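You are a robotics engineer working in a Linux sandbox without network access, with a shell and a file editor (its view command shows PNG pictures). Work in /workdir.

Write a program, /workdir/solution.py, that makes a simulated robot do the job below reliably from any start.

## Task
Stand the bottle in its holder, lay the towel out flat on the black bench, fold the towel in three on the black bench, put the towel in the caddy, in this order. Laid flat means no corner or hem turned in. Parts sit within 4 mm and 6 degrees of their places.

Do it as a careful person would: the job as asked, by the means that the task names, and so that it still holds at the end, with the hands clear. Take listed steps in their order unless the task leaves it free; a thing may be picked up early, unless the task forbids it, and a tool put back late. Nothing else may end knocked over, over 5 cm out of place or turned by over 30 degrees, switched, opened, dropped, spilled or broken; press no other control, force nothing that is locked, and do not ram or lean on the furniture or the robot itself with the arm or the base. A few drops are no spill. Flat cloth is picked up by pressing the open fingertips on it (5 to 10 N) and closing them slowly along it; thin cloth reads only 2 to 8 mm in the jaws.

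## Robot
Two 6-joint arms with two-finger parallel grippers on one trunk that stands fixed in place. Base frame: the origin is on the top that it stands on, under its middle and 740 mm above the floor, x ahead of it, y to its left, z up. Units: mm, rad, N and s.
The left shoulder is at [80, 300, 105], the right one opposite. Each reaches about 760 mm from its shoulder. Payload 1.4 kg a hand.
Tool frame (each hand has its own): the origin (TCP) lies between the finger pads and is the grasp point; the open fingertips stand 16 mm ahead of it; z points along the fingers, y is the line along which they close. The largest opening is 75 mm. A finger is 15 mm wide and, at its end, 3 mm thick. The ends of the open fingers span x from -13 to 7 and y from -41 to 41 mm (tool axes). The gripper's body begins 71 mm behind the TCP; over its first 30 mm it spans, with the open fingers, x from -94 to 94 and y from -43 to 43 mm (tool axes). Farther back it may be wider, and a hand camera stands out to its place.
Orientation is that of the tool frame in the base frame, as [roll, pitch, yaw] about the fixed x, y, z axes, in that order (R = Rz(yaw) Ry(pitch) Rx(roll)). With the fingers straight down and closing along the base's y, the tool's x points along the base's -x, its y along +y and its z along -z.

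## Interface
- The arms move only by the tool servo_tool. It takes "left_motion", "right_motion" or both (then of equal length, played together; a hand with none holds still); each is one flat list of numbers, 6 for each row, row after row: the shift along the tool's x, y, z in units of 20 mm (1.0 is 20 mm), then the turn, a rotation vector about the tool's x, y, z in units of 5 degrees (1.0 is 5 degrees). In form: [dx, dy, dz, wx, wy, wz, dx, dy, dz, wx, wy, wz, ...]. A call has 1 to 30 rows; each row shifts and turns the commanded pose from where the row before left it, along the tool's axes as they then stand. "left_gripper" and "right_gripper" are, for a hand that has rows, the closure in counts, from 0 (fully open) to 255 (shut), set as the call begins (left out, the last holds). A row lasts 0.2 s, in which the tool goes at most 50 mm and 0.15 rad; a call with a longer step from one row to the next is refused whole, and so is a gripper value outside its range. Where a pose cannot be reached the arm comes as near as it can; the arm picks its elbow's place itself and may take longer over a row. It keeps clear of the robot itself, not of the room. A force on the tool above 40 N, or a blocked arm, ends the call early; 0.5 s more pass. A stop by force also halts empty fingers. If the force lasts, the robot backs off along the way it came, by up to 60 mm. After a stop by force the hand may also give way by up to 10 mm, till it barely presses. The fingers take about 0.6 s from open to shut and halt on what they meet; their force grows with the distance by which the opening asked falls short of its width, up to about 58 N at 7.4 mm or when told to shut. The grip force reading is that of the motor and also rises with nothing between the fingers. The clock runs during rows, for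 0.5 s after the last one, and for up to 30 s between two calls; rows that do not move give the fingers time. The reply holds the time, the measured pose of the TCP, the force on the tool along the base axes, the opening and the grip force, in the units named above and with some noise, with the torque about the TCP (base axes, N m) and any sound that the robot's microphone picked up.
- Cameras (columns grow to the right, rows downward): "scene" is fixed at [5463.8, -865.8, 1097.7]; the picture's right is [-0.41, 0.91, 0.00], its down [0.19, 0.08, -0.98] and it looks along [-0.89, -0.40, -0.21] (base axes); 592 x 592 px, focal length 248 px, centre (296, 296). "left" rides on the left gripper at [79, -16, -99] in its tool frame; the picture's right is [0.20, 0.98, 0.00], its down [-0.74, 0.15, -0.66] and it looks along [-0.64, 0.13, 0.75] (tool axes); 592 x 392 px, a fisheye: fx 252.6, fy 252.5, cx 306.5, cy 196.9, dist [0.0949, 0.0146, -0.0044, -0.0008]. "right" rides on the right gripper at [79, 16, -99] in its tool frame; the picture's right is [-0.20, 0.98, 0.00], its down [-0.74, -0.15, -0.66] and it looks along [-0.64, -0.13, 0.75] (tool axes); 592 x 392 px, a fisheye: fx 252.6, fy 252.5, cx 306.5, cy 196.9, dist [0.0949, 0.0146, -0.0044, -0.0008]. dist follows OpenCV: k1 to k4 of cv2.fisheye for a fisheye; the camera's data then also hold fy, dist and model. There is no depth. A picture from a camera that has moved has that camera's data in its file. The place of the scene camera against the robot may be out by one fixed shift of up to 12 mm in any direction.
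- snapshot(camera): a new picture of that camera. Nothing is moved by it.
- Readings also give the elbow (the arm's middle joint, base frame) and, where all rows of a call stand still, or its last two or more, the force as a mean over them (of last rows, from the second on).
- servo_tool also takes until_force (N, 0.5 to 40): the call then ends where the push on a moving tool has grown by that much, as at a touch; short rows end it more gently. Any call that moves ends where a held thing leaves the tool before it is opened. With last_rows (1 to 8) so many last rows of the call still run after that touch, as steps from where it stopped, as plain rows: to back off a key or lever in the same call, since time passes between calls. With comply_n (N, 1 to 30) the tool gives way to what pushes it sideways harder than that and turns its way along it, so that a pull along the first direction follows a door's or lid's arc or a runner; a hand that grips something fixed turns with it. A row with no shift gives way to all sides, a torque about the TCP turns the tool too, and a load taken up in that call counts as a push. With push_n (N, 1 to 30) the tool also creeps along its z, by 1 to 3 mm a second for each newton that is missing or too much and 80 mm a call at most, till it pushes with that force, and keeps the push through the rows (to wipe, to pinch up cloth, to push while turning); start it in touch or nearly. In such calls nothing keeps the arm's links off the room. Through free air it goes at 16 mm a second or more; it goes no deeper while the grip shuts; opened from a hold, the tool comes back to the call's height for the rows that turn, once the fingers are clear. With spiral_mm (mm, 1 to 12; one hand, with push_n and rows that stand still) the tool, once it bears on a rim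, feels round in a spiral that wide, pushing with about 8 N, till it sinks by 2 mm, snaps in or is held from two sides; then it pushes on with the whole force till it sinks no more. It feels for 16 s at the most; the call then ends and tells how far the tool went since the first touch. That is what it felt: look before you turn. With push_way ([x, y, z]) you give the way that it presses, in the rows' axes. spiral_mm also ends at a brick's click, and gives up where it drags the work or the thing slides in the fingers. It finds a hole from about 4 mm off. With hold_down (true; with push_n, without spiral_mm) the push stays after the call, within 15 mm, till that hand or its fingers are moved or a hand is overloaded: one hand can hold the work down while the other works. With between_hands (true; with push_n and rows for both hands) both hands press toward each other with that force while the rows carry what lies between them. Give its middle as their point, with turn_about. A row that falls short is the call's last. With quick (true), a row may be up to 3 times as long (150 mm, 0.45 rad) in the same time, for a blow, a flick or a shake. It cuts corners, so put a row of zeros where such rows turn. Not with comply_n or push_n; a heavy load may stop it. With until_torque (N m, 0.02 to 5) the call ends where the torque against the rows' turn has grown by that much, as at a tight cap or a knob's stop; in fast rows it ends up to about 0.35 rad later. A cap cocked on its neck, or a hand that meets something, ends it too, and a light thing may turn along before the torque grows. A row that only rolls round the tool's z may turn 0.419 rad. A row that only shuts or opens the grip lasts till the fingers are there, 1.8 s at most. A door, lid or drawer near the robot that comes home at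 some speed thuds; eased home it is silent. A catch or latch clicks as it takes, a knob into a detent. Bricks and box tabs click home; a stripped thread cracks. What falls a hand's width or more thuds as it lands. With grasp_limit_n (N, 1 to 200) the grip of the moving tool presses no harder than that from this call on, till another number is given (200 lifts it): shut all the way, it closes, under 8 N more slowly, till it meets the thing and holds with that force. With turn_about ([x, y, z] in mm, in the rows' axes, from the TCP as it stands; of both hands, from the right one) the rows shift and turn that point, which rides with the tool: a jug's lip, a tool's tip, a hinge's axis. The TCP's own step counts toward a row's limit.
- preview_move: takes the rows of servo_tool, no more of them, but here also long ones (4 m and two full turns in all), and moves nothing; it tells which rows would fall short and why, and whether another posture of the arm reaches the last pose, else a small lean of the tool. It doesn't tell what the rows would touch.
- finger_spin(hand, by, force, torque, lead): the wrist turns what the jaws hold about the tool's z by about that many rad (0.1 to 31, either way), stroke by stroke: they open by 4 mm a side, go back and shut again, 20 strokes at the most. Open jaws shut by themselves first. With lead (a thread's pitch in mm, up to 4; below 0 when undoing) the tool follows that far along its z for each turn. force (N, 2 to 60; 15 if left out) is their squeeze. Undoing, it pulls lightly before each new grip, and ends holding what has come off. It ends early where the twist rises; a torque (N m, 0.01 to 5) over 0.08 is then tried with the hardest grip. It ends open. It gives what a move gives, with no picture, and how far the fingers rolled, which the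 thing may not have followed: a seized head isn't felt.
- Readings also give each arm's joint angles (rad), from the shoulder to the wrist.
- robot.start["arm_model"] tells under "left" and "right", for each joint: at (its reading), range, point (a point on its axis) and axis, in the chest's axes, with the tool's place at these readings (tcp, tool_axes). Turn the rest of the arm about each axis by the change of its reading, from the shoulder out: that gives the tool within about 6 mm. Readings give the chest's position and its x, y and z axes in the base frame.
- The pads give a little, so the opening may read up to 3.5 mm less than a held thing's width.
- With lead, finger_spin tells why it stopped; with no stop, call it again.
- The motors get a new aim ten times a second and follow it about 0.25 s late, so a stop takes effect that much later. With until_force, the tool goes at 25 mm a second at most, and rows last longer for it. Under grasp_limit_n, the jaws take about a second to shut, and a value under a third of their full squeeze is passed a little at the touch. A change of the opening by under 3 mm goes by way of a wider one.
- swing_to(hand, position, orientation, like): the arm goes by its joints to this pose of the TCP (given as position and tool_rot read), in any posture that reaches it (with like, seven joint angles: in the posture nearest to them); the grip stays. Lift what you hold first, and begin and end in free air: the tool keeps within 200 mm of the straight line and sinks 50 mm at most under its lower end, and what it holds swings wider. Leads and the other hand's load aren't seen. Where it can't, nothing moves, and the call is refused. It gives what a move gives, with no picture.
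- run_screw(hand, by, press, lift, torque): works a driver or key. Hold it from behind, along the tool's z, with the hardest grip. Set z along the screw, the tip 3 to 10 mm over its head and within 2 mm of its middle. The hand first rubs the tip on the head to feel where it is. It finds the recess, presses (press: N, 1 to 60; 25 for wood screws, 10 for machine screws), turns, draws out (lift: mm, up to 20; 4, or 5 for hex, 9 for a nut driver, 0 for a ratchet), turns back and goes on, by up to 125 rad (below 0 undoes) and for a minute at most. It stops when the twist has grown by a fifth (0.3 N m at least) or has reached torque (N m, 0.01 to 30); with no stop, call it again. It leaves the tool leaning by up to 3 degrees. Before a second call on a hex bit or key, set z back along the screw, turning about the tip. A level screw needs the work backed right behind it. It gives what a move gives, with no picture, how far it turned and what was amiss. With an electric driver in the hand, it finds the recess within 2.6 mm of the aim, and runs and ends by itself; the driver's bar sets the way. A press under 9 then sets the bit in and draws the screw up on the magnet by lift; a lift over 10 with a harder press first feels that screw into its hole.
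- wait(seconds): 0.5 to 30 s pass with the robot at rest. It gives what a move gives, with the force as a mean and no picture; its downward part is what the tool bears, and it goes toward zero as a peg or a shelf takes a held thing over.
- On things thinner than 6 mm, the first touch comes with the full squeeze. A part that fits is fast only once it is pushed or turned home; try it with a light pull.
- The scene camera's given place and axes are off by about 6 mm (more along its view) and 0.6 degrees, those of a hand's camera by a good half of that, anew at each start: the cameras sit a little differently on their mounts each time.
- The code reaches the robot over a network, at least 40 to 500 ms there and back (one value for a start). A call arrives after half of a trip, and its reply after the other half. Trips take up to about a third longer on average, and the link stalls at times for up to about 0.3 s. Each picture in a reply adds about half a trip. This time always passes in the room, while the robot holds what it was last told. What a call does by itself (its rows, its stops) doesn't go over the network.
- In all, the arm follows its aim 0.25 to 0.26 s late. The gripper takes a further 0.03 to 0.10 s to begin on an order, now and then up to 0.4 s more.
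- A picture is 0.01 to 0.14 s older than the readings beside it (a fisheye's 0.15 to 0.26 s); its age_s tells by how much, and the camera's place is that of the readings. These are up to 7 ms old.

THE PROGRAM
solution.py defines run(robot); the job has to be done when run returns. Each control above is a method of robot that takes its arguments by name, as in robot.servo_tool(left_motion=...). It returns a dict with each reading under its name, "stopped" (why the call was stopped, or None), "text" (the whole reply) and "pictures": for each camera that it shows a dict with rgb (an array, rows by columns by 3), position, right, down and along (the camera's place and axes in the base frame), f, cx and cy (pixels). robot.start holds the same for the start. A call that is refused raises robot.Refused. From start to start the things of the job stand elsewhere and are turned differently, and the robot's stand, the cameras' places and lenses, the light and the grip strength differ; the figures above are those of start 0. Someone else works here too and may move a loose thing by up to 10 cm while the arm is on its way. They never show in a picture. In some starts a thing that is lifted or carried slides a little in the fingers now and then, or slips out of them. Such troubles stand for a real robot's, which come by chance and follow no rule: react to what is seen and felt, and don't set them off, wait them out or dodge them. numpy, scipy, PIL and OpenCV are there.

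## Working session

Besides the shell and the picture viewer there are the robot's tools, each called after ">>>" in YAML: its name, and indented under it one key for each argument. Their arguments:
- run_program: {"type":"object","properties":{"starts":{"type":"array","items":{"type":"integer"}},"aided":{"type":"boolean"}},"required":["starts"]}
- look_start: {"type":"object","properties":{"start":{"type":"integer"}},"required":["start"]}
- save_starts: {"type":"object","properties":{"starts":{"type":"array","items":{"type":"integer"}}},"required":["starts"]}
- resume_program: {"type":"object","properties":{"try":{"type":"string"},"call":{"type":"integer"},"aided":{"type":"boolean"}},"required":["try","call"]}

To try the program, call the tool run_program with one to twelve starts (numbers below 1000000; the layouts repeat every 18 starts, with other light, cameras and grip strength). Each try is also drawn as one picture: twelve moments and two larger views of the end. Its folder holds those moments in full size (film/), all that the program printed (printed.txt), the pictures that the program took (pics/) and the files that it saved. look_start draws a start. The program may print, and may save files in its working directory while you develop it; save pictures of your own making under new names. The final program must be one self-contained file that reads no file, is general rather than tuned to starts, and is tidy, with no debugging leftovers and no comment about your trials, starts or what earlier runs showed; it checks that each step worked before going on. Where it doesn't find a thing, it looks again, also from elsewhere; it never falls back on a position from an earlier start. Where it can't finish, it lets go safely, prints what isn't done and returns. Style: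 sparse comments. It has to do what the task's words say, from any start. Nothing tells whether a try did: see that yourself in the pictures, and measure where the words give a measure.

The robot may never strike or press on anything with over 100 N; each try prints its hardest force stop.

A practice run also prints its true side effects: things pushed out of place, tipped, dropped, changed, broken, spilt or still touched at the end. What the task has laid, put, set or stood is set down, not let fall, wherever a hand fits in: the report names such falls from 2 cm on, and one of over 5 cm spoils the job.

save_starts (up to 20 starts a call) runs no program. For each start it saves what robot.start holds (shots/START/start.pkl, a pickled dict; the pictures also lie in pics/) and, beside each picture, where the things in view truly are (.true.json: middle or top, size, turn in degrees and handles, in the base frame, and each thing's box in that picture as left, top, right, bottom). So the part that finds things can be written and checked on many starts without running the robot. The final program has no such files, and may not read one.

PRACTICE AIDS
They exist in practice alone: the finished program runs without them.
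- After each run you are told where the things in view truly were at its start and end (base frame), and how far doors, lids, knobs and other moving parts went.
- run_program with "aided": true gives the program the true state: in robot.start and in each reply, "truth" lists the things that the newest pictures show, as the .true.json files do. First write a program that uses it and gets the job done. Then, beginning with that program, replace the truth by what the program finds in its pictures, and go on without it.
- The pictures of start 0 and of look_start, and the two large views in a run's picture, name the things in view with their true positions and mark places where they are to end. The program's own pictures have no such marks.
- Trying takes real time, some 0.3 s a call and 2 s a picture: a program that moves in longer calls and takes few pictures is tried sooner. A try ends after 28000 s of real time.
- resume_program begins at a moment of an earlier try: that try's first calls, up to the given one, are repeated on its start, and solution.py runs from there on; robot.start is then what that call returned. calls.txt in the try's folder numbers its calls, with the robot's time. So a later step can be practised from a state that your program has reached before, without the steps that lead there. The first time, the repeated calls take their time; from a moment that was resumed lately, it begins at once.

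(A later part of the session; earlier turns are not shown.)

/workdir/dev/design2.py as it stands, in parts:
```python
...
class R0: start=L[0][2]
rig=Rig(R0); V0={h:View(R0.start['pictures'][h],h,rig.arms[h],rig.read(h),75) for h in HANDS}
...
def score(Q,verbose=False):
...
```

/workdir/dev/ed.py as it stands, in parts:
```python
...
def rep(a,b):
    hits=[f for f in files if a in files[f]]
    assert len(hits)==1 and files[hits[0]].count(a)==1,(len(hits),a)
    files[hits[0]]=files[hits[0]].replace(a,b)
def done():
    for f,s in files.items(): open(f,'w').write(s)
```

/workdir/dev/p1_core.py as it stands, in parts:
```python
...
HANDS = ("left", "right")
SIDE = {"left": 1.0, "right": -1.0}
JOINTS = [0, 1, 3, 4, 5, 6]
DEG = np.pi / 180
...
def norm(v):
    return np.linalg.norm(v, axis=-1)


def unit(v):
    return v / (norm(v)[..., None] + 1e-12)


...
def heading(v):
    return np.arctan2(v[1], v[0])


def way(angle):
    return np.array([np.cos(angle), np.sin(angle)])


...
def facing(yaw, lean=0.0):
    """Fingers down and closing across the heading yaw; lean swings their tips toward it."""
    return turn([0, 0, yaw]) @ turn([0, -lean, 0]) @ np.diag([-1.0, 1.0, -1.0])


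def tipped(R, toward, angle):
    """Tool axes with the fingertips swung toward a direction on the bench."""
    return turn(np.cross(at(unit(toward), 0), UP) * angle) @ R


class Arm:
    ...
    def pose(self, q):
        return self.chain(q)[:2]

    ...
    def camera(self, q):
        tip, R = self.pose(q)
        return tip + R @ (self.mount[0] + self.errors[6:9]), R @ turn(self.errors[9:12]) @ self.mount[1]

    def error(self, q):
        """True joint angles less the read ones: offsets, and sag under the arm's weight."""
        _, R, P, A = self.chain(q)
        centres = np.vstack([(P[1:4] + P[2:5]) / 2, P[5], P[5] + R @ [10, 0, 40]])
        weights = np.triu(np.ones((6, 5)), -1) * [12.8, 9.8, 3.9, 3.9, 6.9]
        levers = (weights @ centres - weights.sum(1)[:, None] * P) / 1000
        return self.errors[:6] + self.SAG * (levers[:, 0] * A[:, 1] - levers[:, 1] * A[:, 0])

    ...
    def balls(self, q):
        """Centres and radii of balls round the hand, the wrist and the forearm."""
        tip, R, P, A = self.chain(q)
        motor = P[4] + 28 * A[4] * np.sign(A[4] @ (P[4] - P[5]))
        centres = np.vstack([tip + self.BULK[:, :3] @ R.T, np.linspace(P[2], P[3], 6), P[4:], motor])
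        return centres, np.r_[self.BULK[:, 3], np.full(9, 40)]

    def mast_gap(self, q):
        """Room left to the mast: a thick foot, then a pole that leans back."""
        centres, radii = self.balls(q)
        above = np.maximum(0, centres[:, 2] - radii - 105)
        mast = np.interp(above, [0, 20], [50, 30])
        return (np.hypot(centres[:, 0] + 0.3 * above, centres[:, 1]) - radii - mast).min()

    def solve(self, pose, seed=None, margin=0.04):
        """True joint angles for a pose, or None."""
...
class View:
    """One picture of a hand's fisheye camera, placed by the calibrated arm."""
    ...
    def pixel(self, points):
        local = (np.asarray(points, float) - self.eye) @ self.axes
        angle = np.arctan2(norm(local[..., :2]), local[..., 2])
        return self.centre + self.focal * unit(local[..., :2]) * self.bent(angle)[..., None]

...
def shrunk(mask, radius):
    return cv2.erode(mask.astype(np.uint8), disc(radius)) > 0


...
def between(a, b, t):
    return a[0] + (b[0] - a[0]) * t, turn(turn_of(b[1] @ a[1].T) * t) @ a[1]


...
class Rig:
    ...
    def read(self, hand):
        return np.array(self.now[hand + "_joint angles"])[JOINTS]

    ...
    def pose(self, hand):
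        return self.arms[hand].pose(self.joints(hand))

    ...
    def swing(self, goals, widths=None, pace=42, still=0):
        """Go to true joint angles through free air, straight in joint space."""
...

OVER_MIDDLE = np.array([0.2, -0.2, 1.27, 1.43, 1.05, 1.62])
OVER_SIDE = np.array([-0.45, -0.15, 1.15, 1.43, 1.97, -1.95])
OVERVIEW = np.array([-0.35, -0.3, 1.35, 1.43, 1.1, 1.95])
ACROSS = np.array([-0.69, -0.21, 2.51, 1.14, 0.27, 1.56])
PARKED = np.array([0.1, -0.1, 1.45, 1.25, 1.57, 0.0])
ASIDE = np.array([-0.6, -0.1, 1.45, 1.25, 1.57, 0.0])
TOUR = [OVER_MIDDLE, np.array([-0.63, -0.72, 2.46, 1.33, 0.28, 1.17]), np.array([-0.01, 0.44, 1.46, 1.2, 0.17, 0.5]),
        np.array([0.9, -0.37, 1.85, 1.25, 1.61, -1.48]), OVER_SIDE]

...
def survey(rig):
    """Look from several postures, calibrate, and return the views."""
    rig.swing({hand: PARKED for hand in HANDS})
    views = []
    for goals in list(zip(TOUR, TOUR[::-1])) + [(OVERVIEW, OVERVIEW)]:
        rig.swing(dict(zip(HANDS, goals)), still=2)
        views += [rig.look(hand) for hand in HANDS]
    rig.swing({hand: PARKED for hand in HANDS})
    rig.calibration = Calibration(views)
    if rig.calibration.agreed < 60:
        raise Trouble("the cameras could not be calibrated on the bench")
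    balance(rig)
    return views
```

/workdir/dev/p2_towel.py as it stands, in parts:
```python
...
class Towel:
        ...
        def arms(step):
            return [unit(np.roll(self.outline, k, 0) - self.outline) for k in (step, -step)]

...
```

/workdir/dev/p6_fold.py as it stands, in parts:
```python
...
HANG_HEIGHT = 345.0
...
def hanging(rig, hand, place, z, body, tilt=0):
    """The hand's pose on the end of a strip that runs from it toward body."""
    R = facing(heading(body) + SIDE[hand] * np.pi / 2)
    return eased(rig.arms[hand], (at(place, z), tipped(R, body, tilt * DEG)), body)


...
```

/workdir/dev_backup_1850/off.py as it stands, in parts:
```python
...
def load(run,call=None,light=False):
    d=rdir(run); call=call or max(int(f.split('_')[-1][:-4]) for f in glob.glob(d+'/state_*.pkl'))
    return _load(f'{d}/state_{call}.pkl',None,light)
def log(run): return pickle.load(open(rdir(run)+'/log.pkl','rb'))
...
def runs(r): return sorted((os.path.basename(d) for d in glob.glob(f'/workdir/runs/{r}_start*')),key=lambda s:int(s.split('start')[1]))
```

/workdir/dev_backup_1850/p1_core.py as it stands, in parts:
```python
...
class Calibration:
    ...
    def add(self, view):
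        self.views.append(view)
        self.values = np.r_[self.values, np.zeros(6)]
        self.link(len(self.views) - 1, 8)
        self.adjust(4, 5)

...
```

```bash
cd /workdir/dev; cat > q.py <<'E'
from design2 import *
A=np.array([0.15,0.0,1.82,1.3,0.9,1.42]); B=np.array([-0.25,-0.6,2.06,1.36,0.92,-1.8])
for C in ([0.9,-0.37,1.85,1.25,1.61,-1.48],[1.2,-0.55,2.1,1.3,2.0,-1.5],[1.5,-0.65,2.25,1.3,2.2,-1.4]):
    T=[OVER_MIDDLE,A,B,np.array(C),OVER_SIDE]
    print(C,score(T+[OVERVIEW],True))
    seq=[(PARKED,PARKED)]+list(zip(T,T[::-1]))+[(OVERVIEW,OVERVIEW)]
    for (a,b),(c,d) in zip(seq,seq[1:]):
        l,r=np.linspace(a,c,20),np.linspace(b,d,20); arm=rig.arms['left']
        low=lambda qs:min((arm.balls(q)[0][:,2]-arm.balls(q)[1]).min() for q in qs)
        print('  gap',round(min(map(rig.arms_gap,l,r))),'low',round(low(l)),round(low(r)),'mast',round(min(map(arm.mast_gap,np.vstack([l,r])))),arm.pose(c)[0])
v=V0['left']; arm=v.arm
P=np.array([(x+a,y,z) for x,y in ((280,-30),(340,10),(300,30)) for a in range(-110,111,22) for z in range(20,151,26)],float)
free=shrunk(View(R0.start['pictures']['left'],'left',arm,rig.read('left'),0).free,6)
def sc(q,verbose=False):
    v.eye,v.axes=arm.camera(q); uv=v.pixel(P); ok=(uv[:,0]>6)&(uv[:,0]<586)&(uv[:,1]>6)&(uv[:,1]<386); ok[ok]=free[uv[ok,1].astype(int),uv[ok,0].astype(int)]
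    d=unit(np.array([305,0,70])-v.eye); cen,rad=arm.balls(q); low=(cen[:,2]-rad).min(); near=(cen[:,1]-rad).min()
    if verbose: print(q.round(2).tolist(),ok.mean(),'dir',d,'eye',v.eye,'tip',arm.pose(q)[0],'low',low,'near',near)
    return ok.mean()*3-abs(d[0])-abs(d[2])-max(0,70-low)/10-max(0,170-near)/10-max(0,30-arm.mast_gap(q))/10
sc(ACROSS,True)
rng=np.random.default_rng(0)
for j5 in (0.45,0.6,0.85):
    lo,hi=arm.limits[:,0]+0.16,arm.limits[:,1]-0.16; lo[4],hi[4]=j5,np.pi-j5; hi[2]=2.65; hi[3]=1.36; lo[1]=-0.8
    Q=rng.uniform(lo,hi,(4000,6)); Q[:,0]=rng.uniform(-1.2,1.5,4000); Q=sorted(Q,key=sc)[-3:]+[np.clip(ACROSS,lo,hi)]
    for q in Q:
        s=sc(q)
        for i in range(1500):
            q2=np.clip(q+rng.normal(size=6)*0.15*rng.random(),lo,hi); s2=sc(q2)
            if s2>s: q,s=q2,s2
        print(j5,round(s,2),end=' '); sc(q,True)
E
python3 q.py
```

```text
[[1.14 1.52 1.38]
 [1.32 1.44 1.44]
 [1.39 1.9  1.89]
 [3.48 1.2  1.83]
 [2.85 1.56 1.52]
 [1.2  1.82 1.52]] [0.66 0.22 0.39 0.31 0.18 0.39] [56 48 34 46 12 51 62 51 36 48 13 55]
[0.9, -0.37, 1.85, 1.25, 1.61, -1.48] 1.784009951229784
  gap 378 low 234 234 mast 241 [309.8  118.08 366.9 ]
  gap 181 low 168 179 mast 212 [304.42 114.15 176.91]
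  gap 181 low 147 158 mast 198 [267.31 274.43 180.33]
  gap 181 low 158 147 mast 198 [262.09 127.31 198.36]
  gap 181 low 179 168 mast 212 [295.48 534.63 388.41]
  gap 393 low 299 317 mast 219 [355.56 281.37 369.27]
[[1.09 1.42 1.25]
 [1.31 1.35 1.26]
 [1.36 1.87 1.72]
 [3.46 1.12 1.72]
 [2.83 1.5  1.43]
 [1.18 1.77 1.36]] [0.66 0.22 0.38 0.3  0.15 0.39] [56 48 34 38 12 51 62 51 36 41 13 55]
[1.2, -0.55, 2.1, 1.3, 2.0, -1.5] 1.7167525231968797
  gap 378 low 234 234 mast 241 [309.8  118.08 366.9 ]
  gap 196 low 168 166 mast 151 [304.42 114.15 176.91]
  gap 206 low 147 140 mast 151 [267.31 274.43 180.33]
  gap 206 low 140 147 mast 151 [235.3  168.48 182.18]
  gap 196 low 166 168 mast 151 [295.48 534.63 388.41]
  gap 393 low 299 317 mast 219 [355.56 281.37 369.27]
[[1.04 1.37 1.17]
 [1.28 1.28 1.19]
 [1.31 1.81 1.62]
 [3.46 1.08 1.66]
 [2.83 1.45 1.4 ]
 [1.14 1.71 1.28]] [0.66 0.21 0.37 0.29 0.13 0.39] [56 48 34 39 12 51 62 51 36 45 13 55]
[1.5, -0.65, 2.25, 1.3, 2.2, -1.4] 1.6751075084520897
  gap 378 low 234 234 mast 241 [309.8  118.08 366.9 ]
  gap 198 low 168 159 mast 96 [304.42 114.15 176.91]
  gap 228 low 147 128 mast 96 [267.31 274.43 180.33]
  gap 228 low 128 147 mast 96 [212.21 164.2  176.11]
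  gap 198 low 159 168 mast 96 [295.48 534.63 388.41]
  gap 393 low 299 317 mast 219 [355.56 281.37 369.27]
[-0.69, -0.21, 2.51, 1.14, 0.27, 1.56] 1.0 dir [ 0.05 -0.88 -0.48] eye [283.01 359.02 265.46] tip [305.27 259.74 168.17] low 114.1926092418214 near 231.38120554815964
0.45 2.93 [-0.21, -0.33, 2.42, 0.29, 0.73, -1.03] 1.0 dir [ 0.   -1.   -0.07] eye [304.84 366.52  95.92] tip [391.21 256.14 109.09] low 70.06343570559534 near 230.74890276487096
0.45 2.94 [-0.29, -0.26, 2.37, 0.36, 0.83, -1.18] 1.0 dir [ 0.   -1.   -0.06] eye [304.99 410.54  94.97] tip [399.6  306.38  90.94] low 70.12593356285927 near 245.9564022576439
0.45 2.94 [-0.55, -0.02, 2.1, 0.7, 0.72, -1.48] 1.0 dir [-0.   -1.   -0.06] eye [305.03 485.31  96.85] tip [400.96 382.73  87.2 ] low 70.47238266041596 near 267.8341964417963
0.45 2.8 [-1.14, 0.29, 2.11, 1.19, 0.48, 1.9] 1.0 dir [-0.   -0.98 -0.2 ] eye [305.15 573.85 187.71] tip [334.19 465.27 102.95] low 70.04453826759111 near 346.55571396996066
0.6 2.94 [-0.58, 0.32, 1.68, 1.25, 0.76, -1.6] 1.0 dir [-0.   -1.   -0.06] eye [305.02 505.21 102.55] tip [390.51 396.09  78.  ] low 70.119832115688 near 316.8524332413824
0.6 2.95 [-0.67, 0.05, 2.02, 0.85, 0.61, -1.72] 1.0 dir [ 0.   -1.   -0.05] eye [304.9  515.5   95.83] tip [395.93 408.11  96.21] low 70.17064525135339 near 281.50181004159776
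0.6 2.96 [-0.62, -0.29, 2.55, 0.04, 0.61, -1.47] 1.0 dir [ 0.   -1.   -0.04] eye [304.59 492.83  89.68] tip [400.59 391.08 105.42] low 70.14187167741647 near 227.37372795173548
0.6 2.79 [-1.18, 0.28, 2.03, 1.36, 0.63, 1.9] 1.0 dir [ 0.   -0.98 -0.2 ] eye [303.07 577.65 189.92] tip [315.05 467.1  103.59] low 69.98670903557712 near 345.7161804395997
0.85 2.94 [-0.14, -0.46, 2.58, 0.07, 0.88, -1.05] 1.0 dir [ 0.   -1.   -0.06] eye [304.97 368.32  93.23] tip [393.52 259.62 105.9 ] low 70.76446687038023 near 234.96323885102154
0.85 2.92 [-0.91, 0.57, 1.26, 1.2, 0.85, -1.88] 1.0 dir [ 0.   -1.   -0.08] eye [304.84 692.72 122.41] tip [409.55 605.52  87.04] low 70.3720353020904 near 388.7015909849981
0.85 2.9 [-0.45, 0.21, 1.79, 1.06, 0.85, -1.3] 1.0 dir [ 0.  -1.  -0.1] eye [304.36 462.74 115.76] tip [396.57 362.97  78.88] low 70.84724202313933 near 291.981314569569
0.85 2.78 [-1.23, 0.32, 1.82, 1.3, 0.86, 1.89] 1.0 dir [-0.   -0.98 -0.22] eye [305.13 615.33 208.69] tip [301.66 534.19  93.71] low 70.16494614301452 near 357.5310078563366
```

```bash
cd /workdir/dev; python3 - <<'E'
s=open('q.py').read()
s=s[:s.index('A=np.array')]+s[s.index("v=V0['left']"):]
s=s.replace("-abs(d[2])","-abs(d[2]+0.45)-abs(norm(v.eye-[305,0,70])-400)/1000").replace("70-low","115-low").replace("(0.45,0.6,0.85)","(0.85,1.0)").replace("hi[2]=2.65","hi[2]=2.4").replace("shrunk(View","shrunk(View").replace(".free,6)",".free,14)").replace("uv[:,0]>6)&(uv[:,0]<586)&(uv[:,1]>6)&(uv[:,1]<386)","uv[:,0]>20)&(uv[:,0]<570)&(uv[:,1]>20)&(uv[:,1]<370)")
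open('q.py','w').write(s)
E
python3 q.py; cat p3_bottle.py
```

```text
[-0.69, -0.21, 2.51, 1.14, 0.27, 1.56] 0.9747474747474747 dir [ 0.05 -0.88 -0.48] eye [283.01 359.02 265.46] tip [305.27 259.74 168.17] low 114.1926092418214 near 231.38120554815964
0.85 3.0 [0.01, -0.22, 1.72, 1.06, 1.08, -1.11] 1.0 dir [ 0.   -0.89 -0.45] eye [304.94 357.37 250.04] tip [384.9  246.56 216.22] low 199.30217769340314 near 225.58371827280834
0.85 3.0 [-0.02, -0.02, 1.53, 1.25, 1.09, -0.99] 1.0 dir [ 0.   -0.89 -0.45] eye [304.94 357.18 250.03] tip [387.76 254.98 199.9 ] low 192.87559185265596 near 229.21075457483948
0.85 3.0 [0.13, -0.47, 2.04, 0.7, 1.34, -1.22] 1.0 dir [ 0.   -0.89 -0.45] eye [304.76 358.97 251.01] tip [392.85 253.44 220.65] low 189.07078527915584 near 221.40857235247495
0.85 2.92 [-0.96, -0.29, 2.17, 1.35, 0.86, 1.9] 1.0 dir [-0.   -0.89 -0.45] eye [305.08 428.17 285.1 ] tip [294.48 371.96 156.47] low 140.51412412098688 near 214.3248875207338
1.0 2.99 [0.08, -0.55, 2.1, 0.7, 1.16, -1.34] 1.0 dir [ 0.   -0.9  -0.44] eye [304.98 359.1  248.26] tip [376.42 239.89 225.88] low 192.6646702975187 near 228.20607606504444
1.0 2.98 [-0.01, -0.03, 1.53, 1.28, 1.03, -1.03] 1.0 dir [ 0.   -0.89 -0.46] eye [303.96 351.08 250.79] tip [380.13 241.52 205.92] low 199.44027044372808 near 218.20791384780608
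1.0 3.0 [0.16, -0.46, 2.04, 0.69, 1.37, -1.2] 1.0 dir [-0.   -0.89 -0.45] eye [305.   355.26 250.82] tip [394.51 251.19 219.61] low 188.15065944160258 near 217.1122303677896
1.0 2.54 [-0.16, -0.41, 1.77, 1.16, 1.0, 1.9] 0.98989898989899 dir [-0.   -0.5  -0.87] eye [305.21 209.   431.53] tip [350.66 211.59 298.31] low 277.39486476169196 near 171.44315779912137


# ---------------------------------------------------------------- the work place

class Site:
    """What is known of the bench: its front edge, the holder, the towel, and which hand serves the caddy."""

    def __init__(self, rig):
        self.views, self.towel, self.in_caddy = survey(rig), None, False
        self.front = bench_front(self.views)
        self.home = np.array([min(self.front - TOWEL / 2 - 6, 305), 0])
        self.holder = find_holder(self.views)
        if self.holder is None:
            self.find_holder(rig)
        self.main, self.helper = HANDS if self.holder[1] > 0 else HANDS[::-1]

    def find_holder(self, rig):
        for view in look_round(rig, (OVER_SIDE, OVER_MIDDLE)):
            holder = holder_in(view)
            if holder is not None:
                self.holder = holder[:2]
                return view
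        raise Trouble("the holder is not to be seen")


def other(hand):
    return HANDS[1 - HANDS.index(hand)]


def look_from(rig, hand, posture):
    if rig.pose(other(hand))[0][1] * SIDE[hand] > -330 or min(rig.pose(h)[0][2] for h in HANDS) < 200:
        rig.swing({other(hand): ASIDE, hand: PARKED})
    rig.swing({hand: posture}, {hand: 0}, still=2)
    return rig.look(hand)


def look_round(rig, postures, hands=HANDS):
    """Views from these postures, then from others near them."""
    for shift in (0, -0.35, 0.35):
        for posture in postures:
            for hand in hands:
                yield look_from(rig, hand, posture + [shift, 0, 0, 0, 0, 0])
    rig.swing({hand: ASIDE for hand in HANDS})


def raised(pose, height):
    return pose[0] + UP * height, pose[1]


def eased(arm, pose, toward=None):
    """The pose, leant as far as the wrist needs: toward a direction, or else away from the arm's base."""
    for lean in range(0, 80, 3):
        leant = pose[0], tipped(pose[1], pose[0][:2] - arm.base if toward is None else toward, lean * DEG)
        if arm.solve(leant, margin=0.08) is not None:
            return leant
    if toward is None:
        raise Trouble("a place is out of reach")
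    return eased(arm, (pose[0], tipped(pose[1], toward, 20 * DEG)))


def circling(arm, a, b):
    """Poses from a to b that keep to an arc round the arm's base."""
    ra, rb = a[0][:2] - arm.base, b[0][:2] - arm.base
    sweep = heading(rb) - heading(ra)
    back = turn(-UP * sweep)
    level = at(arm.base, 0) + back @ (b[0] - at(arm.base, 0)), back @ b[1]
    poses = []
    for t in np.linspace(0, 1, int(abs(sweep) / 0.25) + 2)[1:]:
        (point, R), on = between(a, level, t), turn(UP * sweep * t)
        poses.append((at(arm.base, 0) + on @ (point - at(arm.base, 0)), on @ R))
    return poses


# ---------------------------------------------------------------- the bottle

CARRY_HEIGHT = 74.0
LAST_RESORT = 1000
Grip = namedtuple("Grip", "hand yaw lean")


def bottle_grip(bottle, grip):
    R = facing(grip.yaw, grip.lean)
    return bottle.foot + (65 * UP if bottle.stands() else 55 * bottle.axis + 4 * UP) + R @ TIP, R


def standoff(pose, distance=90):
    return pose[0] + unit(1.3 * UP - pose[1][:, 2]) * distance, pose[1]


def can_stand(axis):
    """Whether a bottle held with its axis this way, in tool axes, can be stood on the bench."""
    return axis[0] < 0.2 and axis[2] < -0.53


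def grips_on(rig, hand, bottle, room):
    """The (cost, grip, route) of each way in which this arm reaches the bottle, cheapest first."""
    arm, options = rig.arms[hand], []
    if bottle.stands():
        grips = [(abs(swerve) + cost, Grip(hand, heading(bottle.foot[:2] - arm.base) + swerve * DEG, lean * DEG))
                 for lean, cost in ((30, 0), (20, 30), (45, LAST_RESORT)) for swerve in range(-75, 76, 15)]
    else:
        grips = [(2 * abs(lean), Grip(hand, heading(bottle.axis) + yaw, lean * DEG))
                 for yaw in (0, np.pi) for lean in range(-45, 46, 10)]
    for cost, grip in grips:
        pose = point, R = bottle_grip(bottle, grip)
        route = [standoff(pose), standoff(pose, 45), raised(pose, CARRY_HEIGHT), pose]
        joints = [arm.solve(p) for p in route]
        if all(q is not None for q in joints) and point[2] - 87 * R[2, 2] - 94 * abs(R[2, 0]) > 14:
            gap = min(map(arm.mast_gap, joints))
            if gap > room:
                cost += 3 * max(0, 50 - gap) + LAST_RESORT * (not can_stand(bottle.axis @ R))
                options.append((cost, grip, route))
    return sorted(options, key=lambda option: option[0])


def choose_grip(rig, site, bottle, failed):
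    """The best grip that is in reach and unlike those that failed; by the caddy's hand if that has room."""
    def fresh(grip):
        return not any(grip.hand == old.hand and grip.lean == old.lean and abs(wrapped(grip.yaw - old.yaw)) < 8 * DEG
                       for old in failed)

    for last_resort in (False, True):
        for hand, room in ((site.main, 35), (site.helper, 5), (site.main, 5)):
            options = [(grip, route) for cost, grip, route in grips_on(rig, hand, bottle, room)
                       if (cost >= LAST_RESORT) == last_resort and fresh(grip)][:14]
            if options:
                rig.swing({hand: PARKED if rig.pose(hand)[0][2] > 200 else rig.aim(hand), other(hand): ASIDE})
            for slack in (16, 6):
                for grip, route in options:
                    if rig.clear({hand: route}, slack):
                        return grip
    failed.clear()
    raise Trouble("the bottle is out of reach")


class Held:
    """The bottle in a hand; foot and axis are in the tool's axes, from the fingertips."""

    def __init__(self, rig, hand, foot, axis):
        self.rig, self.hand = rig, hand
        tip, R = rig.pose(hand)
        self.foot, self.axis = R.T @ (foot - tip), R.T @ axis

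    def felt(self):
        return 34 < self.rig.width(self.hand) < 46

    def check(self):
        """Measure how the bottle sits in the fingers now."""
        if not self.felt():
            raise Trouble("the bottle is not in the fingers")
        view = self.rig.look(self.hand)
        tip, R = self.rig.pose(self.hand)
        axis, side = R @ self.axis, R[:, 1]
        ahead, still = np.cross(side, axis), np.zeros(3)
        for doubt in (1, 2.5):
            bottle = Bottle(view, tip + R @ self.foot, axis,
                            [np.r_[ahead * 4 * doubt, still], np.r_[axis * 5 * doubt, still], np.r_[side * 2, still],
                             np.r_[-ahead * 6.5, ahead * 0.1] * doubt, np.r_[-side * 1.3, side * 0.02]])
            if bottle.strength > 0.42:
                self.foot, self.axis = R.T @ (bottle.foot - tip), R.T @ bottle.axis
                return view
        raise Trouble("the bottle is not seen in the fingers")

    def where(self):
        tip, R = self.rig.pose(self.hand)
        return tip + R @ self.foot

    def uprightness(self):
        return self.rig.pose(self.hand)[1][2] @ self.axis

    def pose(self, foot, yaw=None, lying=False):
        """The hand's pose that has the bottle upright, or lying, with its foot there."""
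        R = self.rig.pose(self.hand)[1]
        axis = R @ self.axis
        aim = unit(at(axis, 0)) if lying else UP
        R = turn(np.cross(axis, aim) / np.sinc(np.arccos(min(1, axis @ aim)) / np.pi)) @ R
        if yaw is not None:
            R = turn(UP * wrapped(yaw + np.pi / 2 - heading(R[:, 1]))) @ R
        return foot - R @ self.foot, R

    def over(self, place):
        arm = self.rig.arms[self.hand]
        return eased(arm, self.pose(at(place, CARRY_HEIGHT), heading(place - arm.base)))

    def carry(self, place):
        rig, hand, arm = self.rig, self.hand, self.rig.arms[self.hand]
        rig.anchor([hand])
        lifted, over = eased(arm, self.pose(at(self.where(), CARRY_HEIGHT))), self.over(place)
        rig.move({hand: [lifted]}, 20)
        rig.settle({hand: lifted}, 8)
        rig.move({hand: circling(arm, lifted, over)}, still=1)
        return self.check()

    def turn_up(self, place):
        self.hover(90)
        self.rig.swing({self.hand: self.rig.arms[self.hand].solve(self.over(place))}, pace=25, still=1)

    def lower(self, place, heights):
        for height in heights:
            self.rig.move({self.hand: [self.pose(at(place, height))]}, 10, still=1, exact=True)

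    def hover(self, height):
        """Go straight up or down till the bottle's lowest point is at this height."""
        rig, pose, upright = self.rig, self.rig.pose(self.hand), self.uprightness()
        lowest = self.where()[2] + min(0, CAP_HEIGHT * upright) - BOTTLE_RADIUS * np.sqrt(max(0, 1 - upright ** 2))
        rig.move({self.hand: [eased(rig.arms[self.hand], raised(pose, height - lowest))]}, 15, still=1, exact=True)

    def release(self):
        rig, hand = self.rig, self.hand
        rig.grip({hand: 66})
        rig.move({hand: [standoff(rig.pose(hand), 35), eased(rig.arms[hand], standoff(rig.pose(hand)))]}, 20, still=1)
        rig.grip({hand: OPENING}, 2)
        return rig.look(hand)


def take_bottle(rig, bottle, grip):
    """Close in on the bottle, looking at it on the way. Gives it as held, or None and what was seen in its stead."""
    hand, pose = grip.hand, bottle_grip(bottle, grip)
    rig.swing({hand: rig.arms[hand].solve(standoff(pose))}, {hand: OPENING}, still=2)
    for distance, allowed in ((45, 15), (20, 8)):
        before, bottle = bottle, bottle_in(rig.look(hand), bottle)
        if not bottle or norm((bottle.foot - before.foot)[:2]) > allowed or bottle.axis @ before.axis < 0.97:
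            rig.move({hand: [standoff(pose)]})
            return None, bottle
        bottle.foot[2] *= not bottle.stands()
        pose = bottle_grip(bottle, grip)
        rig.move({hand: [standoff(pose, distance)]}, 20, still=1, exact=distance < 45)
    rig.move({hand: [pose]}, 10, still=1, exact=True)
    rig.settle({hand: pose}, 3)
    rig.grip({hand: 0}, 6, grasp_limit_n=35)
    held = Held(rig, hand, bottle.foot, bottle.axis)
    if bottle.stands() or not held.felt():
        held.check()
    return held, None


def free_spot(rig, site, held, hands):
    """A bare place on the bench for the held bottle, which these hands reach."""
    spots = grid(140, site.front - 70, -340, 341, 10.0).reshape(-1, 3)[:, :2]
    reach = np.array([norm(spots - rig.arms[hand].base) for hand in hands])
    cloth = towel_points(site.views)
    gap = norm(spots[:, None] - cloth[::max(1, len(cloth) // 500)]).min(1) if len(cloth) else np.full(len(spots), 99.0)
    least = np.interp(-held.axis[2], [0.55, 0.8], [370, 250]) if can_stand(held.axis) else 280
    fine = (norm(spots - rig.arms[held.hand].base) > least) & (reach.min(0) > 250) & (reach.max(0) < 530)
    fine &= (norm(spots) > 230) & (gap > 45)
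    if not fine.any():
        raise Trouble("there is no free place on the bench")
    cost = norm(spots - held.where()[:2]) + 0.5 * reach.max(0) + 8 * np.maximum(0, 90 - gap)
    return spots[fine][np.argmin(cost[fine])]


def lay_down(held, place):
    """Lay a fallen bottle across the arm's reach, from where it can be stood up."""
    rig, hand, arm = held.rig, held.hand, held.rig.arms[held.hand]
    radial = heading(place - arm.base)
    closing = rig.pose(hand)[1][:2, 1]
    for yaw in sorted(radial + np.array([-90, 90]) * DEG, key=lambda yaw: -left_of(way(yaw)) @ closing):
        R = held.pose(0, yaw, lying=True)[1]
        route = [eased(arm, (at(place, z), R)) for z in (100, 30)]
        if rig.clear({hand: route}):
            rig.swing({hand: arm.solve(route[0])}, pace=25)
            rig.move({hand: route[1:]}, 20, still=1)
            return held.hover(-1)
    raise Trouble("the bottle cannot be laid down")


def set_down(rig, site, held, hands):
    """Put the bottle on the free bench, standing if the grip allows it. Gives it as it is then seen."""
    place = free_spot(rig, site, held, hands)
    if not can_stand(held.axis):
        held.hover(55)
        lay_down(held, place)
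        return bottle_in(held.release())
    if held.uprightness() < 0.9:
        held.turn_up(place)
    else:
        held.carry(place)
    held.lower(place, (25, 8, -1))
    for _ in range(2):
        if held.where()[2] > 2:
            held.lower(place, [-2])
    return standing_bottle(held.release(), 0, place)


def insert(rig, site, held):
    for _ in range(4):
        holder = holder_in(held.carry(site.holder))
        if holder is None:
            raise Trouble("the holder is not where it was")
        moved, site.holder = norm(holder[:2] - site.holder), holder[:2]
        if moved > 15:
            continue
        rim = holder[2]
        held.lower(holder, (rim + 16, rim + 6))
        rig.settle({held.hand: held.pose(at(holder, rim + 4))}, 2)
        held.lower(holder, (rim - 14, rim - RIM + FLOOR - 2))
        if held.where()[2] < rim - 20:
            held.lower(holder, [rim - RIM + FLOOR - 2])
            held.check()
        if held.where()[2] < rim - RIM + FLOOR + 5:
            return standing_bottle(held.release(), FLOOR, holder)
    raise Trouble("the bottle does not go into the holder")


def locate_bottle(rig, site):
    site.views = []
    for view in look_round(rig, (OVER_MIDDLE, OVER_SIDE), (site.main, site.helper)):
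        site.views.append(view)
        holder, bottle = holder_in(view), bottle_in(view)
        if holder is not None:
            site.holder = holder[:2]
        if bottle:
            return bottle
    raise Trouble("the bottle is not to be seen")


def stand_bottle(rig, site):
    bottle, failed = find_bottle(site.views), []
    for _ in range(12):
        grip = held = None
        try:
            bottle = bottle or locate_bottle(rig, site)
            note("seen", bottle.foot, bottle.axis * 100, round(bottle.strength, 2), site.holder, thing(rig, 'bottle') and (thing(rig, 'bottle')['centre'], thing(rig, 'bottle').get('tilt')))
            if bottle.stands() and norm(bottle.foot[:2] - site.holder) < 8:
                return
            stood, grip = bottle.stands(), choose_grip(rig, site, bottle, failed)
            note("grip", grip.hand, round(grip.yaw / DEG), round(grip.lean / DEG))
            held, bottle = take_bottle(rig, bottle, grip)
            if held and stood and grip.hand == site.main and grip.lean < 40 * DEG:
                bottle = insert(rig, site, held)
            elif held:
                bottle = set_down(rig, site, held, HANDS if stood else [grip.hand])
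        except Trouble as trouble:
            print("standing the bottle:", trouble)
            bottle = None
            if grip and not held:
                failed.append(grip)
            let_go(rig, site, held)
    raise Trouble("the bottle is not in its holder")


def let_go(rig, site, held=None):
    """Put down what the hands hold and lift them clear."""
    for last in (False, True):
        try:
            if held and held.felt() and last:
                held.hover(0)
            elif held and held.felt():
                set_down(rig, site, held, [held.hand])
            elif rig.laden:
                lower_towel(rig, site)
        except Trouble as trouble:
            print("letting go:", trouble)
    rig.grip({hand: 60 for hand in HANDS})
    rig.laden.clear()
    for hand in sorted(HANDS, key=lambda hand: -SIDE[hand] * rig.pose(hand)[0][1]) * 2:
        withdraw(rig, hand)


def withdraw(rig, hand):
    """Lift the hand clear: back along its fingers or, where the robot's body is in the way, outward first."""
    arm = rig.arms[hand]
    for outward in (0, 40, 40):
        point, R = rig.pose(hand)
        if point[2] < 120:
            point = point + (at(unit(point[:2] - arm.base) * outward, 8) if outward else -40 * R[:, 2])
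            with suppress(Trouble):
                rig.move({hand: [eased(arm, (at(point, z), R)) for z in (point[2], 140)]}, 20)
    try:
        rig.swing({hand: ASIDE})
    except Trouble:
        rig.jump(hand, ASIDE)
```

```bash
cd /workdir/dev; cat ed.py; python3 - <<'E'
from ed import *
rep('''ACROSS = np.array([-0.69, -0.21, 2.51, 1.14, 0.27, 1.56])''','''ACROSS = np.array([0.01, -0.22, 1.72, 1.06, 1.08, -1.11])''')
rep('''TOUR = [OVER_MIDDLE, np.array([-0.63, -0.72, 2.46, 1.33, 0.28, 1.17]), np.array([-0.01, 0.44, 1.46, 1.2, 0.17, 0.5]),
        np.array([0.9, -0.37, 1.85, 1.25, 1.61, -1.48]), OVER_SIDE]''','''TOUR = [OVER_MIDDLE, np.array([0.15, -0.03, 1.8, 1.3, 0.92, 1.42]), np.array([-0.25, -0.6, 2.03, 1.34, 0.94, -1.8]),
        np.array([1.2, -0.55, 2.06, 1.3, 2.0, -1.5]), OVER_SIDE]''')
rep('''        rig.swing(dict(zip(HANDS, goals)), still=2)''','''        rig.swing(dict(zip(HANDS, goals)), still=8)''')
rep('''OVER_MIDDLE = np.array([0.2''','''# Postures, as joint angles of either arm. All keep well away from the wrist's singular pose.
OVER_MIDDLE = np.array([0.2''')
done()
E
grep -n -A400 "ACT stow" ../runs/078_start110/notes.txt | grep -v "TOWEL\|MARK" | head -120
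```

```text
import glob
files={f:open(f).read() for f in glob.glob('/workdir/dev/p[1-9]_*.py')}
def rep(a,b):
    hits=[f for f in files if a in files[f]]
    assert len(hits)==1 and files[hits[0]].count(a)==1,(len(hits),a)
    files[hits[0]]=files[hits[0]].replace(a,b)
def done():
    for f,s in files.items(): open(f,'w').write(s)
70:#184 t=389.3 ACT stow
71-#186 t=394.5 end -12.995475481353509 (np.float64(-52.48399318397481), np.float64(48.46880590212291))
72-#189 t=401.8 pinched [3.0]
74-#192 t=412.7 tail -24.0 58.0 42.0 [280.6  -9.4 341. ]
76-#196 t=427.8 holder None [  76.6 -716.3]
77-#197 t=430.4 aim [ 312.  -628.4  292. ] [ 310.8 -630.6  290. ]
79-#199 t=438.4 end [  -9.5 -604.    16. ] [  -9.  -605.7   21.2]
81-#206 t=452.6 caddy [ 119.9 -607. ] -1.0 0.096
84-#206 t=452.6 bay [-154.5  -59.7] [149.1  64.9] 310 126 37
85-#206 t=452.6 ACT back
86-#210 t=466.1 pinched [2.0]
87-#217 t=480.7 caddy [ 120.9 -606.4] -1.5 0.097
90-#217 t=480.7 bay [-160.4  -57.7] [130.3  72.8] 295 123 35
91-#217 t=480.7 ACT back
92-#221 t=494.2 pinched [2.0]
93-#226 t=506.6 caddy [ 124.8 -606.3] -1.5 0.062
94-#228 t=509.2 caddy [ 120.4 -606.9] -1.8 0.097
97-#228 t=509.2 bay [-173.   -55.5] [121.8  72.2] 298 121 31
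98-#228 t=509.2 ACT back
99-#232 t=526.9 pinched [2.7]
100-#237 t=539.1 caddy [ 123.2 -606.5] -1.5 0.062
101-#239 t=541.6 caddy [ 119.8 -606.7] -1.5 0.096
104-#239 t=541.6 bay [-173.5  -53.2] [120.1  72.6] 297 121 33
105-#239 t=541.6 ACT back
106-#243 t=556.0 pinched [3.5]
107-#248 t=568.3 caddy [ 123.3 -605.7] -1.5 0.061
108-#250 t=570.8 caddy [ 121.  -607.2] -1.8 0.096
111-#250 t=570.8 bay [-174.7  -53.6] [116.8  67.4] 296 118 33
112-#250 t=570.8 Traceback (most recent call last):
113-  File "solution.py", line 2046, in do_job
114-    step(rig, site)
115-    ~~~~^^^^^^^^^^^
116-  File "solution.py", line 2031, in stow
117-    raise Trouble("the towel does not lie folded in the caddy")
118-<run_path>.Trouble: the towel does not lie folded in the caddy
119-
120-#254 t=581.9 caddy [ 123.9 -606.8] -1.2 0.061
121-#256 t=584.5 caddy [ 120.  -606.5] -1.5 0.097
124-#256 t=584.5 bay [-174.5  -53.6] [117.  67.] 296 118 32
125-#256 t=584.5 ACT back
126-#260 t=602.2 pinched [4.4]
127-#267 t=616.7 caddy [ 121.  -606.8] -1.5 0.097
130-#267 t=616.7 bay [-173.8  -52.8] [114.6  65.7] 293 117 38
131-#267 t=616.7 ACT back
132-#271 t=630.7 pinched [9.0]
133-#276 t=643.0 caddy [ 124.  -606.3] -1.5 0.062
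134-#278 t=645.5 caddy [ 122.  -606.5] -1.8 0.096
137-#278 t=645.5 bay [-175.4  -52.5] [110.7  65.1] 291 117 39
138-#278 t=645.5 ACT back
139-#282 t=659.4 pinched [8.1]
140-#289 t=673.7 caddy [ 120.6 -606.6] -1.8 0.096
143-#289 t=673.7 bay [-173.2  -51.9] [114.1  65.2] 291 117 37
144-#289 t=673.7 ACT back
145-#293 t=688.1 pinched [3.5]
146-#298 t=700.3 caddy [ 124.2 -605.9] -1.5 0.062
147-#300 t=702.8 caddy [ 120.8 -606.2] -1.8 0.096
150-#300 t=702.8 bay [-173.3  -51.3] [106.4  64.2] 285 116 41
151-#300 t=702.8 ACT back
152-#304 t=717.2 pinched [3.8]
153-#309 t=729.3 caddy [ 122.3 -606.1] -1.2 0.062
154-#311 t=731.8 caddy [ 120.3 -607.1] -1.5 0.096
157-#311 t=731.8 bay [-173.1  -52.1] [107.7  62.2] 287 115 36
158-#311 t=731.8 Traceback (most recent call last):
159-  File "solution.py", line 2046, in do_job
160-    step(rig, site)
161-    ~~~~^^^^^^^^^^^
162-  File "solution.py", line 2031, in stow
163-    raise Trouble("the towel does not lie folded in the caddy")
164-<run_path>.Trouble: the towel does not lie folded in the caddy
165-
166-#317 t=745.2 caddy [ 121.8 -606.4] -1.5 0.096
169-#317 t=745.2 bay [-173.   -52.3] [107.6  62. ] 286 115 37
170-#317 t=745.2 ACT back
171-#321 t=763.0 pinched [4.3]
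172-#326 t=775.0 caddy [ 123.3 -606. ] -1.5 0.062
173-#328 t=777.5 caddy [ 121.  -606.3] -1.5 0.097
176-#328 t=777.5 bay [-173.4  -51.6] [111.7  62.2] 291 115 38
177-#328 t=777.5 ACT back
178-#332 t=791.9 pinched [3.4]
179-#337 t=804.0 caddy [ 122.3 -606. ] -1.5 0.061
180-#339 t=806.5 caddy [ 119.7 -606.2] -1.5 0.096
183-#339 t=806.5 bay [-173.2  -53. ] [108.9  60.1] 287 115 37
184-#339 t=806.5 ACT back
185-#343 t=820.9 pinched [3.3]
186-#350 t=835.2 caddy [ 120.9 -606.8] -1.8 0.097
189-#350 t=835.2 bay [-174.   -53.6] [105.2  59.4] 286 115 35
190-#350 t=835.2 ACT back
191-#354 t=848.8 pinched [3.4]
192-#359 t=860.9 caddy [ 122.9 -605.9] -1.5 0.062
193-#361 t=863.4 caddy [ 121.9 -606.6] -1.5 0.097
196-#361 t=863.4 bay [-174.1  -55. ] [100.8  58. ] 280 115 32
197-#361 t=863.4 ACT back
198-#365 t=881.2 pinched [3.9]
199-#372 t=895.5 caddy [ 120.9 -606.6] -1.8 0.096
202-#372 t=895.5 bay [-173.4  -55.1] [109.8  57.9] 288 115 33
203-#372 t=895.5 Traceback (most recent call last):
204-  File "solution.py", line 2046, in do_job
205-    step(rig, site)
206-    ~~~~^^^^^^^^^^^
207-  File "solution.py", line 2031, in stow
208-    raise Trouble("the towel does not lie folded in the caddy")
209-<run_path>.Trouble: the towel does not lie folded in the caddy
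210-
211-#378 t=908.9 caddy [ 120.4 -607. ] -1.8 0.096
214-#378 t=908.9 bay [-172.8  -54.9] [110.5  58.1] 289 115 34
215-#378 t=908.9 ACT back
216-#382 t=922.5 pinched [2.9]
217-#387 t=934.5 caddy [ 122.7 -605.5] -1.5 0.062
218-#389 t=937.1 caddy [ 120.1 -606.7] -1.5 0.096
221-#389 t=937.1 bay [-171.3  -56.3] [110.1  56.4] 288 115 33
222-#389 t=937.1 ACT back
223-#393 t=951.0 pinched [8.2]
224-#400 t=965.3 caddy [ 120.7 -606.1] -1.5 0.096
227-#400 t=965.3 bay [-173.5  -56.3] [108.6  56.4] 288 115 29
228-#401 t=969.5 ACT DONE
230-#401 t=969.5 real time in calls 1942
```

```bash
cd /workdir/dev; ls ../runs/078_start110/ | head -30; head -5 ../runs/078_start110/printed.txt; cat > q.py <<'E'
from off import *
rig=load('078_start110',206,light=True); hand='right'; arm=rig.arms[hand]
L=log('078_start110')
for k in range(206,216):
    n,kw,r=L[k]
    if 'clock' in r: print(k,n,len(kw.get('right_motion',[]))//6,r['_sent']['right']/DEG,np.array(r['right_joint angles'])[JOINTS]/DEG,r['right_position'],r['right_gripper_width'])
body=way(-1*DEG); place=np.array([120-132,-600.])
route = [hanging(rig, hand, place + body * ahead, z, body, tilt) for ahead, z, tilt in ((0,0,7),(0, 30, 7), (35, 120, 20), (85, 240, 42), (115, HANG_HEIGHT, 52))]
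for p in route: print(p[0],p[1][:,2]*100,arm.solve(p)/DEG)
for a,b in zip(route,route[1:]):
    for t in np.linspace(0,1,6): q=arm.solve(between(a,b,t),margin=0); print(t,q is not None and q/DEG)
print(arm.limits.T/DEG+arm.error(arm.solve(route[0]))/DEG)
E
python3 q.py
```

```text
calls.txt
film
film.png
log.pkl
notes.txt
pics
printed.txt
solution.py
state_109.pkl
state_122.pkl
state_133.pkl
state_159.pkl
state_179.pkl
state_184.pkl
state_206.pkl
state_217.pkl
state_228.pkl
state_23.pkl
state_239.pkl
state_250.pkl
state_256.pkl
state_267.pkl
state_278.pkl
state_289.pkl
state_300.pkl
state_311.pkl
state_317.pkl
state_328.pkl
state_339.pkl
state_350.pkl
stowing: a place is out of reach
stowing: a place is out of reach
stowing: a place is out of reach
stowing: a place is out of reach
could not put the towel in the caddy: the towel does not lie folded in the caddy
207 servo_tool 23 [-99.5  15.8  74.3  80.8  90.4  -6.9] [-99.2  15.2  73.8  80.9  90.9  -7.1] [-1.1, -626.6, 179.7] 50.5
208 servo_tool 8 [-103.4   24.1   92.9   61.5   83.4  -10.7] [-103.1   23.4   92.3   62.    84.   -10.3] [-7.2, -631.3, 53.5] 50.5
209 servo_tool 6 [-103.5   26.5   97.    55.4   83.8  -11. ] [-103.1   24.7   95.8   57.2   84.1  -10.5] [-8.1, -631.8, 30.3] 50.4
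210 servo_tool 8 [-103.5   26.5   97.    55.4   83.8  -11. ] [-103.3   25.1   95.4   57.6   83.9  -10.6] [-8.5, -631.7, 29.9] 2.0
211 servo_tool 4 [-103.5   26.5   97.    55.4   83.8  -11. ] [-103.    24.8   95.2   58.5   82.7  -10.3] [-2.6, -630.2, 33.0] 59.9
212 servo_tool 8 [-103.5   17.    75.1   80.5   82.5  -10.9] [-103.1   18.2   74.7   80.6   82.8  -10.7] [-3.3, -628.5, 160.2] 60.5
213 servo_tool 10 [-33.5  -6.6  82.9  69.7  88.9   2.7] [-33.5  -6.2  82.3  70.7  88.3   2.3] [321.5, -465.5, 259.6] 60.5
214 servo_tool 19 [ -24.9   -9.4   66.    80.   111.9 -109. ] [ -25.    -8.8   66.1   79.6  111.6 -108.6] [297.9, -521.4, 402.9] 0.0Traceback (most recent call last):
  File "/workdir/dev/q.py", line 8, in <module>
    route = [hanging(rig, hand, place + body * ahead, z, body, tilt) for ahead, z, tilt in ((0,0,7),(0, 30, 7), (35, 120, 20), (85, 240, 42), (115, HANG_HEIGHT, 52))]
             ~~~~~~~^^^^^^^^^^^^^^^^^^^^^^^^^^^^^^^^^^^^^^^^^^^^^^^^
  File "<string>", line 131, in hanging
  File "<string>", line 58, in eased
  File "<string>", line 57, in eased
off.Trouble: a place is out of reach
```

```bash
cd /workdir/dev; cat > q.py <<'E'
from off import *
rig=load('078_start110',206,light=True); hand='right'; arm=rig.arms[hand]
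body=way(-1*DEG); place=np.array([120-128,-630.])
for ahead, z, tilt in ((0,0,7),(0, 30, 7), (35, 120, 20), (85, 240, 42), (115, HANG_HEIGHT, 52),(160,345,52),(200,345,52),(240,345,52)):
  for y in (-560,-600,-630):
    try: p=hanging(rig, hand, np.array([-10,y]) + body * ahead, z, body, tilt); print(ahead,z,p[0],p[1][:,2]*100,arm.solve(p)/DEG)
    except Trouble: print(ahead,z,y,'fail')
R = facing(heading(body) + SIDE[hand] * np.pi / 2)
for tilt in (20,35,52,65):
  for out in (0,10,20,30,40,50):
    q=arm.solve((np.array([105,-610,345.]),tipped(tipped(R,body,tilt*DEG),np.array([0,-1.]),out*DEG)),margin=0.08); print(tilt,out,q is not None and q/DEG)
print(arm.limits.T/DEG)
E
python3 q.py; grep -B3 -A12 "ACT stow" ../runs/078_start114/notes.txt | grep -v MARK | cut -c1-200; cat ../runs/078_start114/printed.txt
```

```text
0 0 [ -10. -560.    0.] [ 12.2  -0.2 -99.3] [-106.6   15.1  112.4   54.1   84.5  -15.8]
0 0 [ -10. -600.    0.] [ 12.2  -0.2 -99.3] [-104.8   22.8  101.9   56.7   84.4  -13.9]
0 0 [ -10. -630.    0.] [ 12.2  -0.2 -99.3] [-103.6   28.8   93.1   59.5   84.4  -12.8]
0 30 [ -10. -560.   30.] [ 12.2  -0.2 -99.3] [-106.5   12.8  108.1   60.7   84.4  -15.7]
0 30 [ -10. -600.   30.] [ 12.2  -0.2 -99.3] [-104.7   20.8   97.6   63.1   84.4  -13.8]
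0 30 [ -10. -630.   30.] [ 12.2  -0.2 -99.3] [-103.5   27.    88.7   65.6   84.4  -12.7]
35 120 [  25.  -560.6  120. ] [ 34.2  -0.6 -94. ] [-107.1   11.7   91.    82.8   72.   -17.1]
35 120 [  25.  -600.6  120. ] [ 34.2  -0.6 -94. ] [-105.2   20.3   80.    84.7   71.8  -15.1]
35 120 [  25.  -630.6  120. ] [ 62.6 -17.1 -76.1] [-113.    24.3   79.4   82.4   51.2  -28.7]
85 240 -560 fail
85 240 -600 fail
85 240 -630 fail
115 345.0 -560 fail
115 345.0 -600 fail
115 345.0 -630 fail
160 345 -560 fail
160 345 -600 fail
160 345 -630 fail
200 345 -560 fail
200 345 -600 fail
200 345 -630 fail
240 345 [ 230.  -564.2  345. ] [ 98.4  -6.9 -16.2] [-90.9   4.2  79.1  81.   10.9   3.4]
240 345 [ 230.  -604.2  345. ] [ 98.2  -7.2 -17.5] [-90.7  13.3  67.8  82.2  11.8   3.9]
240 345 [ 230.  -634.2  345. ] [ 98.   -7.4 -18.3] [-90.6  21.1  56.9  84.8  12.3   4. ]
20 0 False
20 10 False
20 20 False
20 30 False
20 40 False
20 50 [-92.7 -11.2  71.3  70.6  68.7  -1.8]
35 0 False
35 10 False
35 20 False
35 30 False
35 40 False
35 50 [-103.1   -7.    70.4   74.1   46.2  -11.7]
52 0 False
52 10 False
52 20 False
52 30 False
52 40 False
52 50 False
65 0 False
65 10 False
65 20 False
65 30 False
65 40 False
65 50 False
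[[-148.  -88.    2.  -88.    2. -118.]
 [ 173.  118.  175.   88.  178.  118.]]
#210 t=470.9 look TOWEL [[254, -148, 22], [275, 127, 21], [333, 135, 10], [309, -157, 12]] open 0.32 top 25.0
#210 t=470.9 folded 2 89 2.4
#210 t=470.9 ACT stow
#212 t=476.1 end -19.60929382254133 (np.float64(-46.07779283675031), np.float64(46.61607482701309))
#215 t=484.6 pinched [2.3]
#216 t=489.7 lifted TOWEL [[219, 26, 80], [289, 16, 352], [319, 13, 330], [232, -1, 59]] open 0.09 top 353.0
#218 t=495.8 tail -84.0 -10.0 36.0 [319.9  17.6 339.6]
#221 t=510.2 hang TOWEL [[491, 422, 90], [507, 482, 367], [505, 514, 347], [534, 451, 70]] open 0.09 top 369.0
#222 t=510.2 holder [376.1 558.9   3.9] [376.6 561. ]
#223 t=513.6 aim [526.1 495.6 292. ] [530.2 501.2 289.1]
#223 t=513.6 aim TOWEL [[500, 418, 37], [512, 491, 306], [508, 522, 284], [531, 448, 13]] open 0.09 top 309.0
#225 t=521.9 end [203.7 454.2  16. ] [210.5 459.4  21.4]
#225 t=521.9 in TOWEL [[445, 378, 21], [191, 437, 46], [174, 494, 15], [464, 482, 19]] open 0.42 top 46.0
#230 t=534.1 caddy [333.6 448.9] -0.5 0.068
#234 t=540.4 caddy [333.9 451. ] -0.5 0.093
standing the bottle: a move was stopped (stopped in row 4 (right hand): the held thing left the tool; the commanded pose is now the measured one)
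laying the towel out: a place is out of reach
all done
```

```bash
cd /workdir/dev; cat > q.py <<'E'
from off import *
for run in runs('078'):
    if run.endswith('105'): continue
    L=log(run); out=[]
    for k,(n,kw,r) in enumerate(L):
        if k>26 and 'left_position' in r:
            for h in HANDS:
                j=r[h+'_joint angles'][5]/DEG
                if abs(j-90)>52 and abs(j-15.5)>1.6: out.append((k,h[0],round(j),[round(x) for x in r[h+'_position']]))
    print(run,len(L),out[:8])
rig=load('078_start110',206,light=True)
LAY=((197, HANG_HEIGHT, 52), (192, 292, 52), (160, 275, 52), (118, 268, 48), (62, 228, 42),(0, 165, 30), (-58, 100, 18), (-106, 45, 8), (-130, 16, 0))
import re
P=set()
for f in glob.glob('/workdir/shots/*/pics/000_scene.true.json')+glob.glob('/workdir/shots/*/*.true.json'):
    d=json.load(open(f)); d=d if isinstance(d,list) else d.get('things',[])
    for t in d:
        if 'caddy' in t['name']: P.add(tuple(np.round(np.array(t.get('top',t.get('centre')))[:2]/5).astype(int)*5))
print(sorted(P))
E
python3 q.py
```

```text
078_start100 206 [(190, 'l', 37, [316, 55, 354]), (191, 'l', 37, [316, 55, 354]), (193, 'l', 37, [316, 55, 354])]
078_start101 242 []
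078_start104 217 []
078_start106 223 [(208, 'r', 17, [298, -276, 168])]
078_start110 402 [(190, 'r', 37, [280, -18, 358]), (191, 'l', 17, [296, 274, 169]), (191, 'r', 37, [280, -18, 358]), (193, 'r', 37, [280, -18, 359]), (194, 'r', 31, [346, -588, 357]), (195, 'r', 31, [316, -623, 359]), (197, 'r', 38, [310, -626, 308])]
078_start112 181 [(165, 'l', 32, [312, 29, 342]), (166, 'l', 31, [312, 29, 342]), (168, 'l', 31, [312, 29, 342])]
078_start113 187 [(173, 'r', 32, [334, -594, 355]), (174, 'r', 32, [304, -626, 356]), (176, 'r', 38, [300, -634, 305])]
078_start114 259 [(216, 'l', 32, [311, 34, 337]), (217, 'l', 32, [311, 34, 337]), (217, 'r', 14, [293, -265, 180]), (219, 'l', 32, [311, 34, 337]), (240, 'l', 37, [331, 40, 336]), (241, 'l', 37, [331, 39, 336]), (241, 'r', 14, [294, -266, 180]), (243, 'l', 37, [331, 39, 337])]
078_start115 214 []
078_start116 223 [(207, 'l', 32, [317, 39, 335]), (208, 'l', 32, [317, 40, 335]), (210, 'l', 32, [317, 40, 335])]
078_start117 190 []
[(np.int64(135), np.int64(-630)), (np.int64(135), np.int64(-600)), (np.int64(215), np.int64(550)), (np.int64(215), np.int64(580)), (np.int64(265), np.int64(500)), (np.int64(265), np.int64(530)), (np.int64(265), np.int64(600)), (np.int64(265), np.int64(630)), (np.int64(315), np.int64(450)), (np.int64(315), np.int64(480)), (np.int64(315), np.int64(550)), (np.int64(315), np.int64(580)), (np.int64(315), np.int64(600)), (np.int64(315), np.int64(630))]
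```

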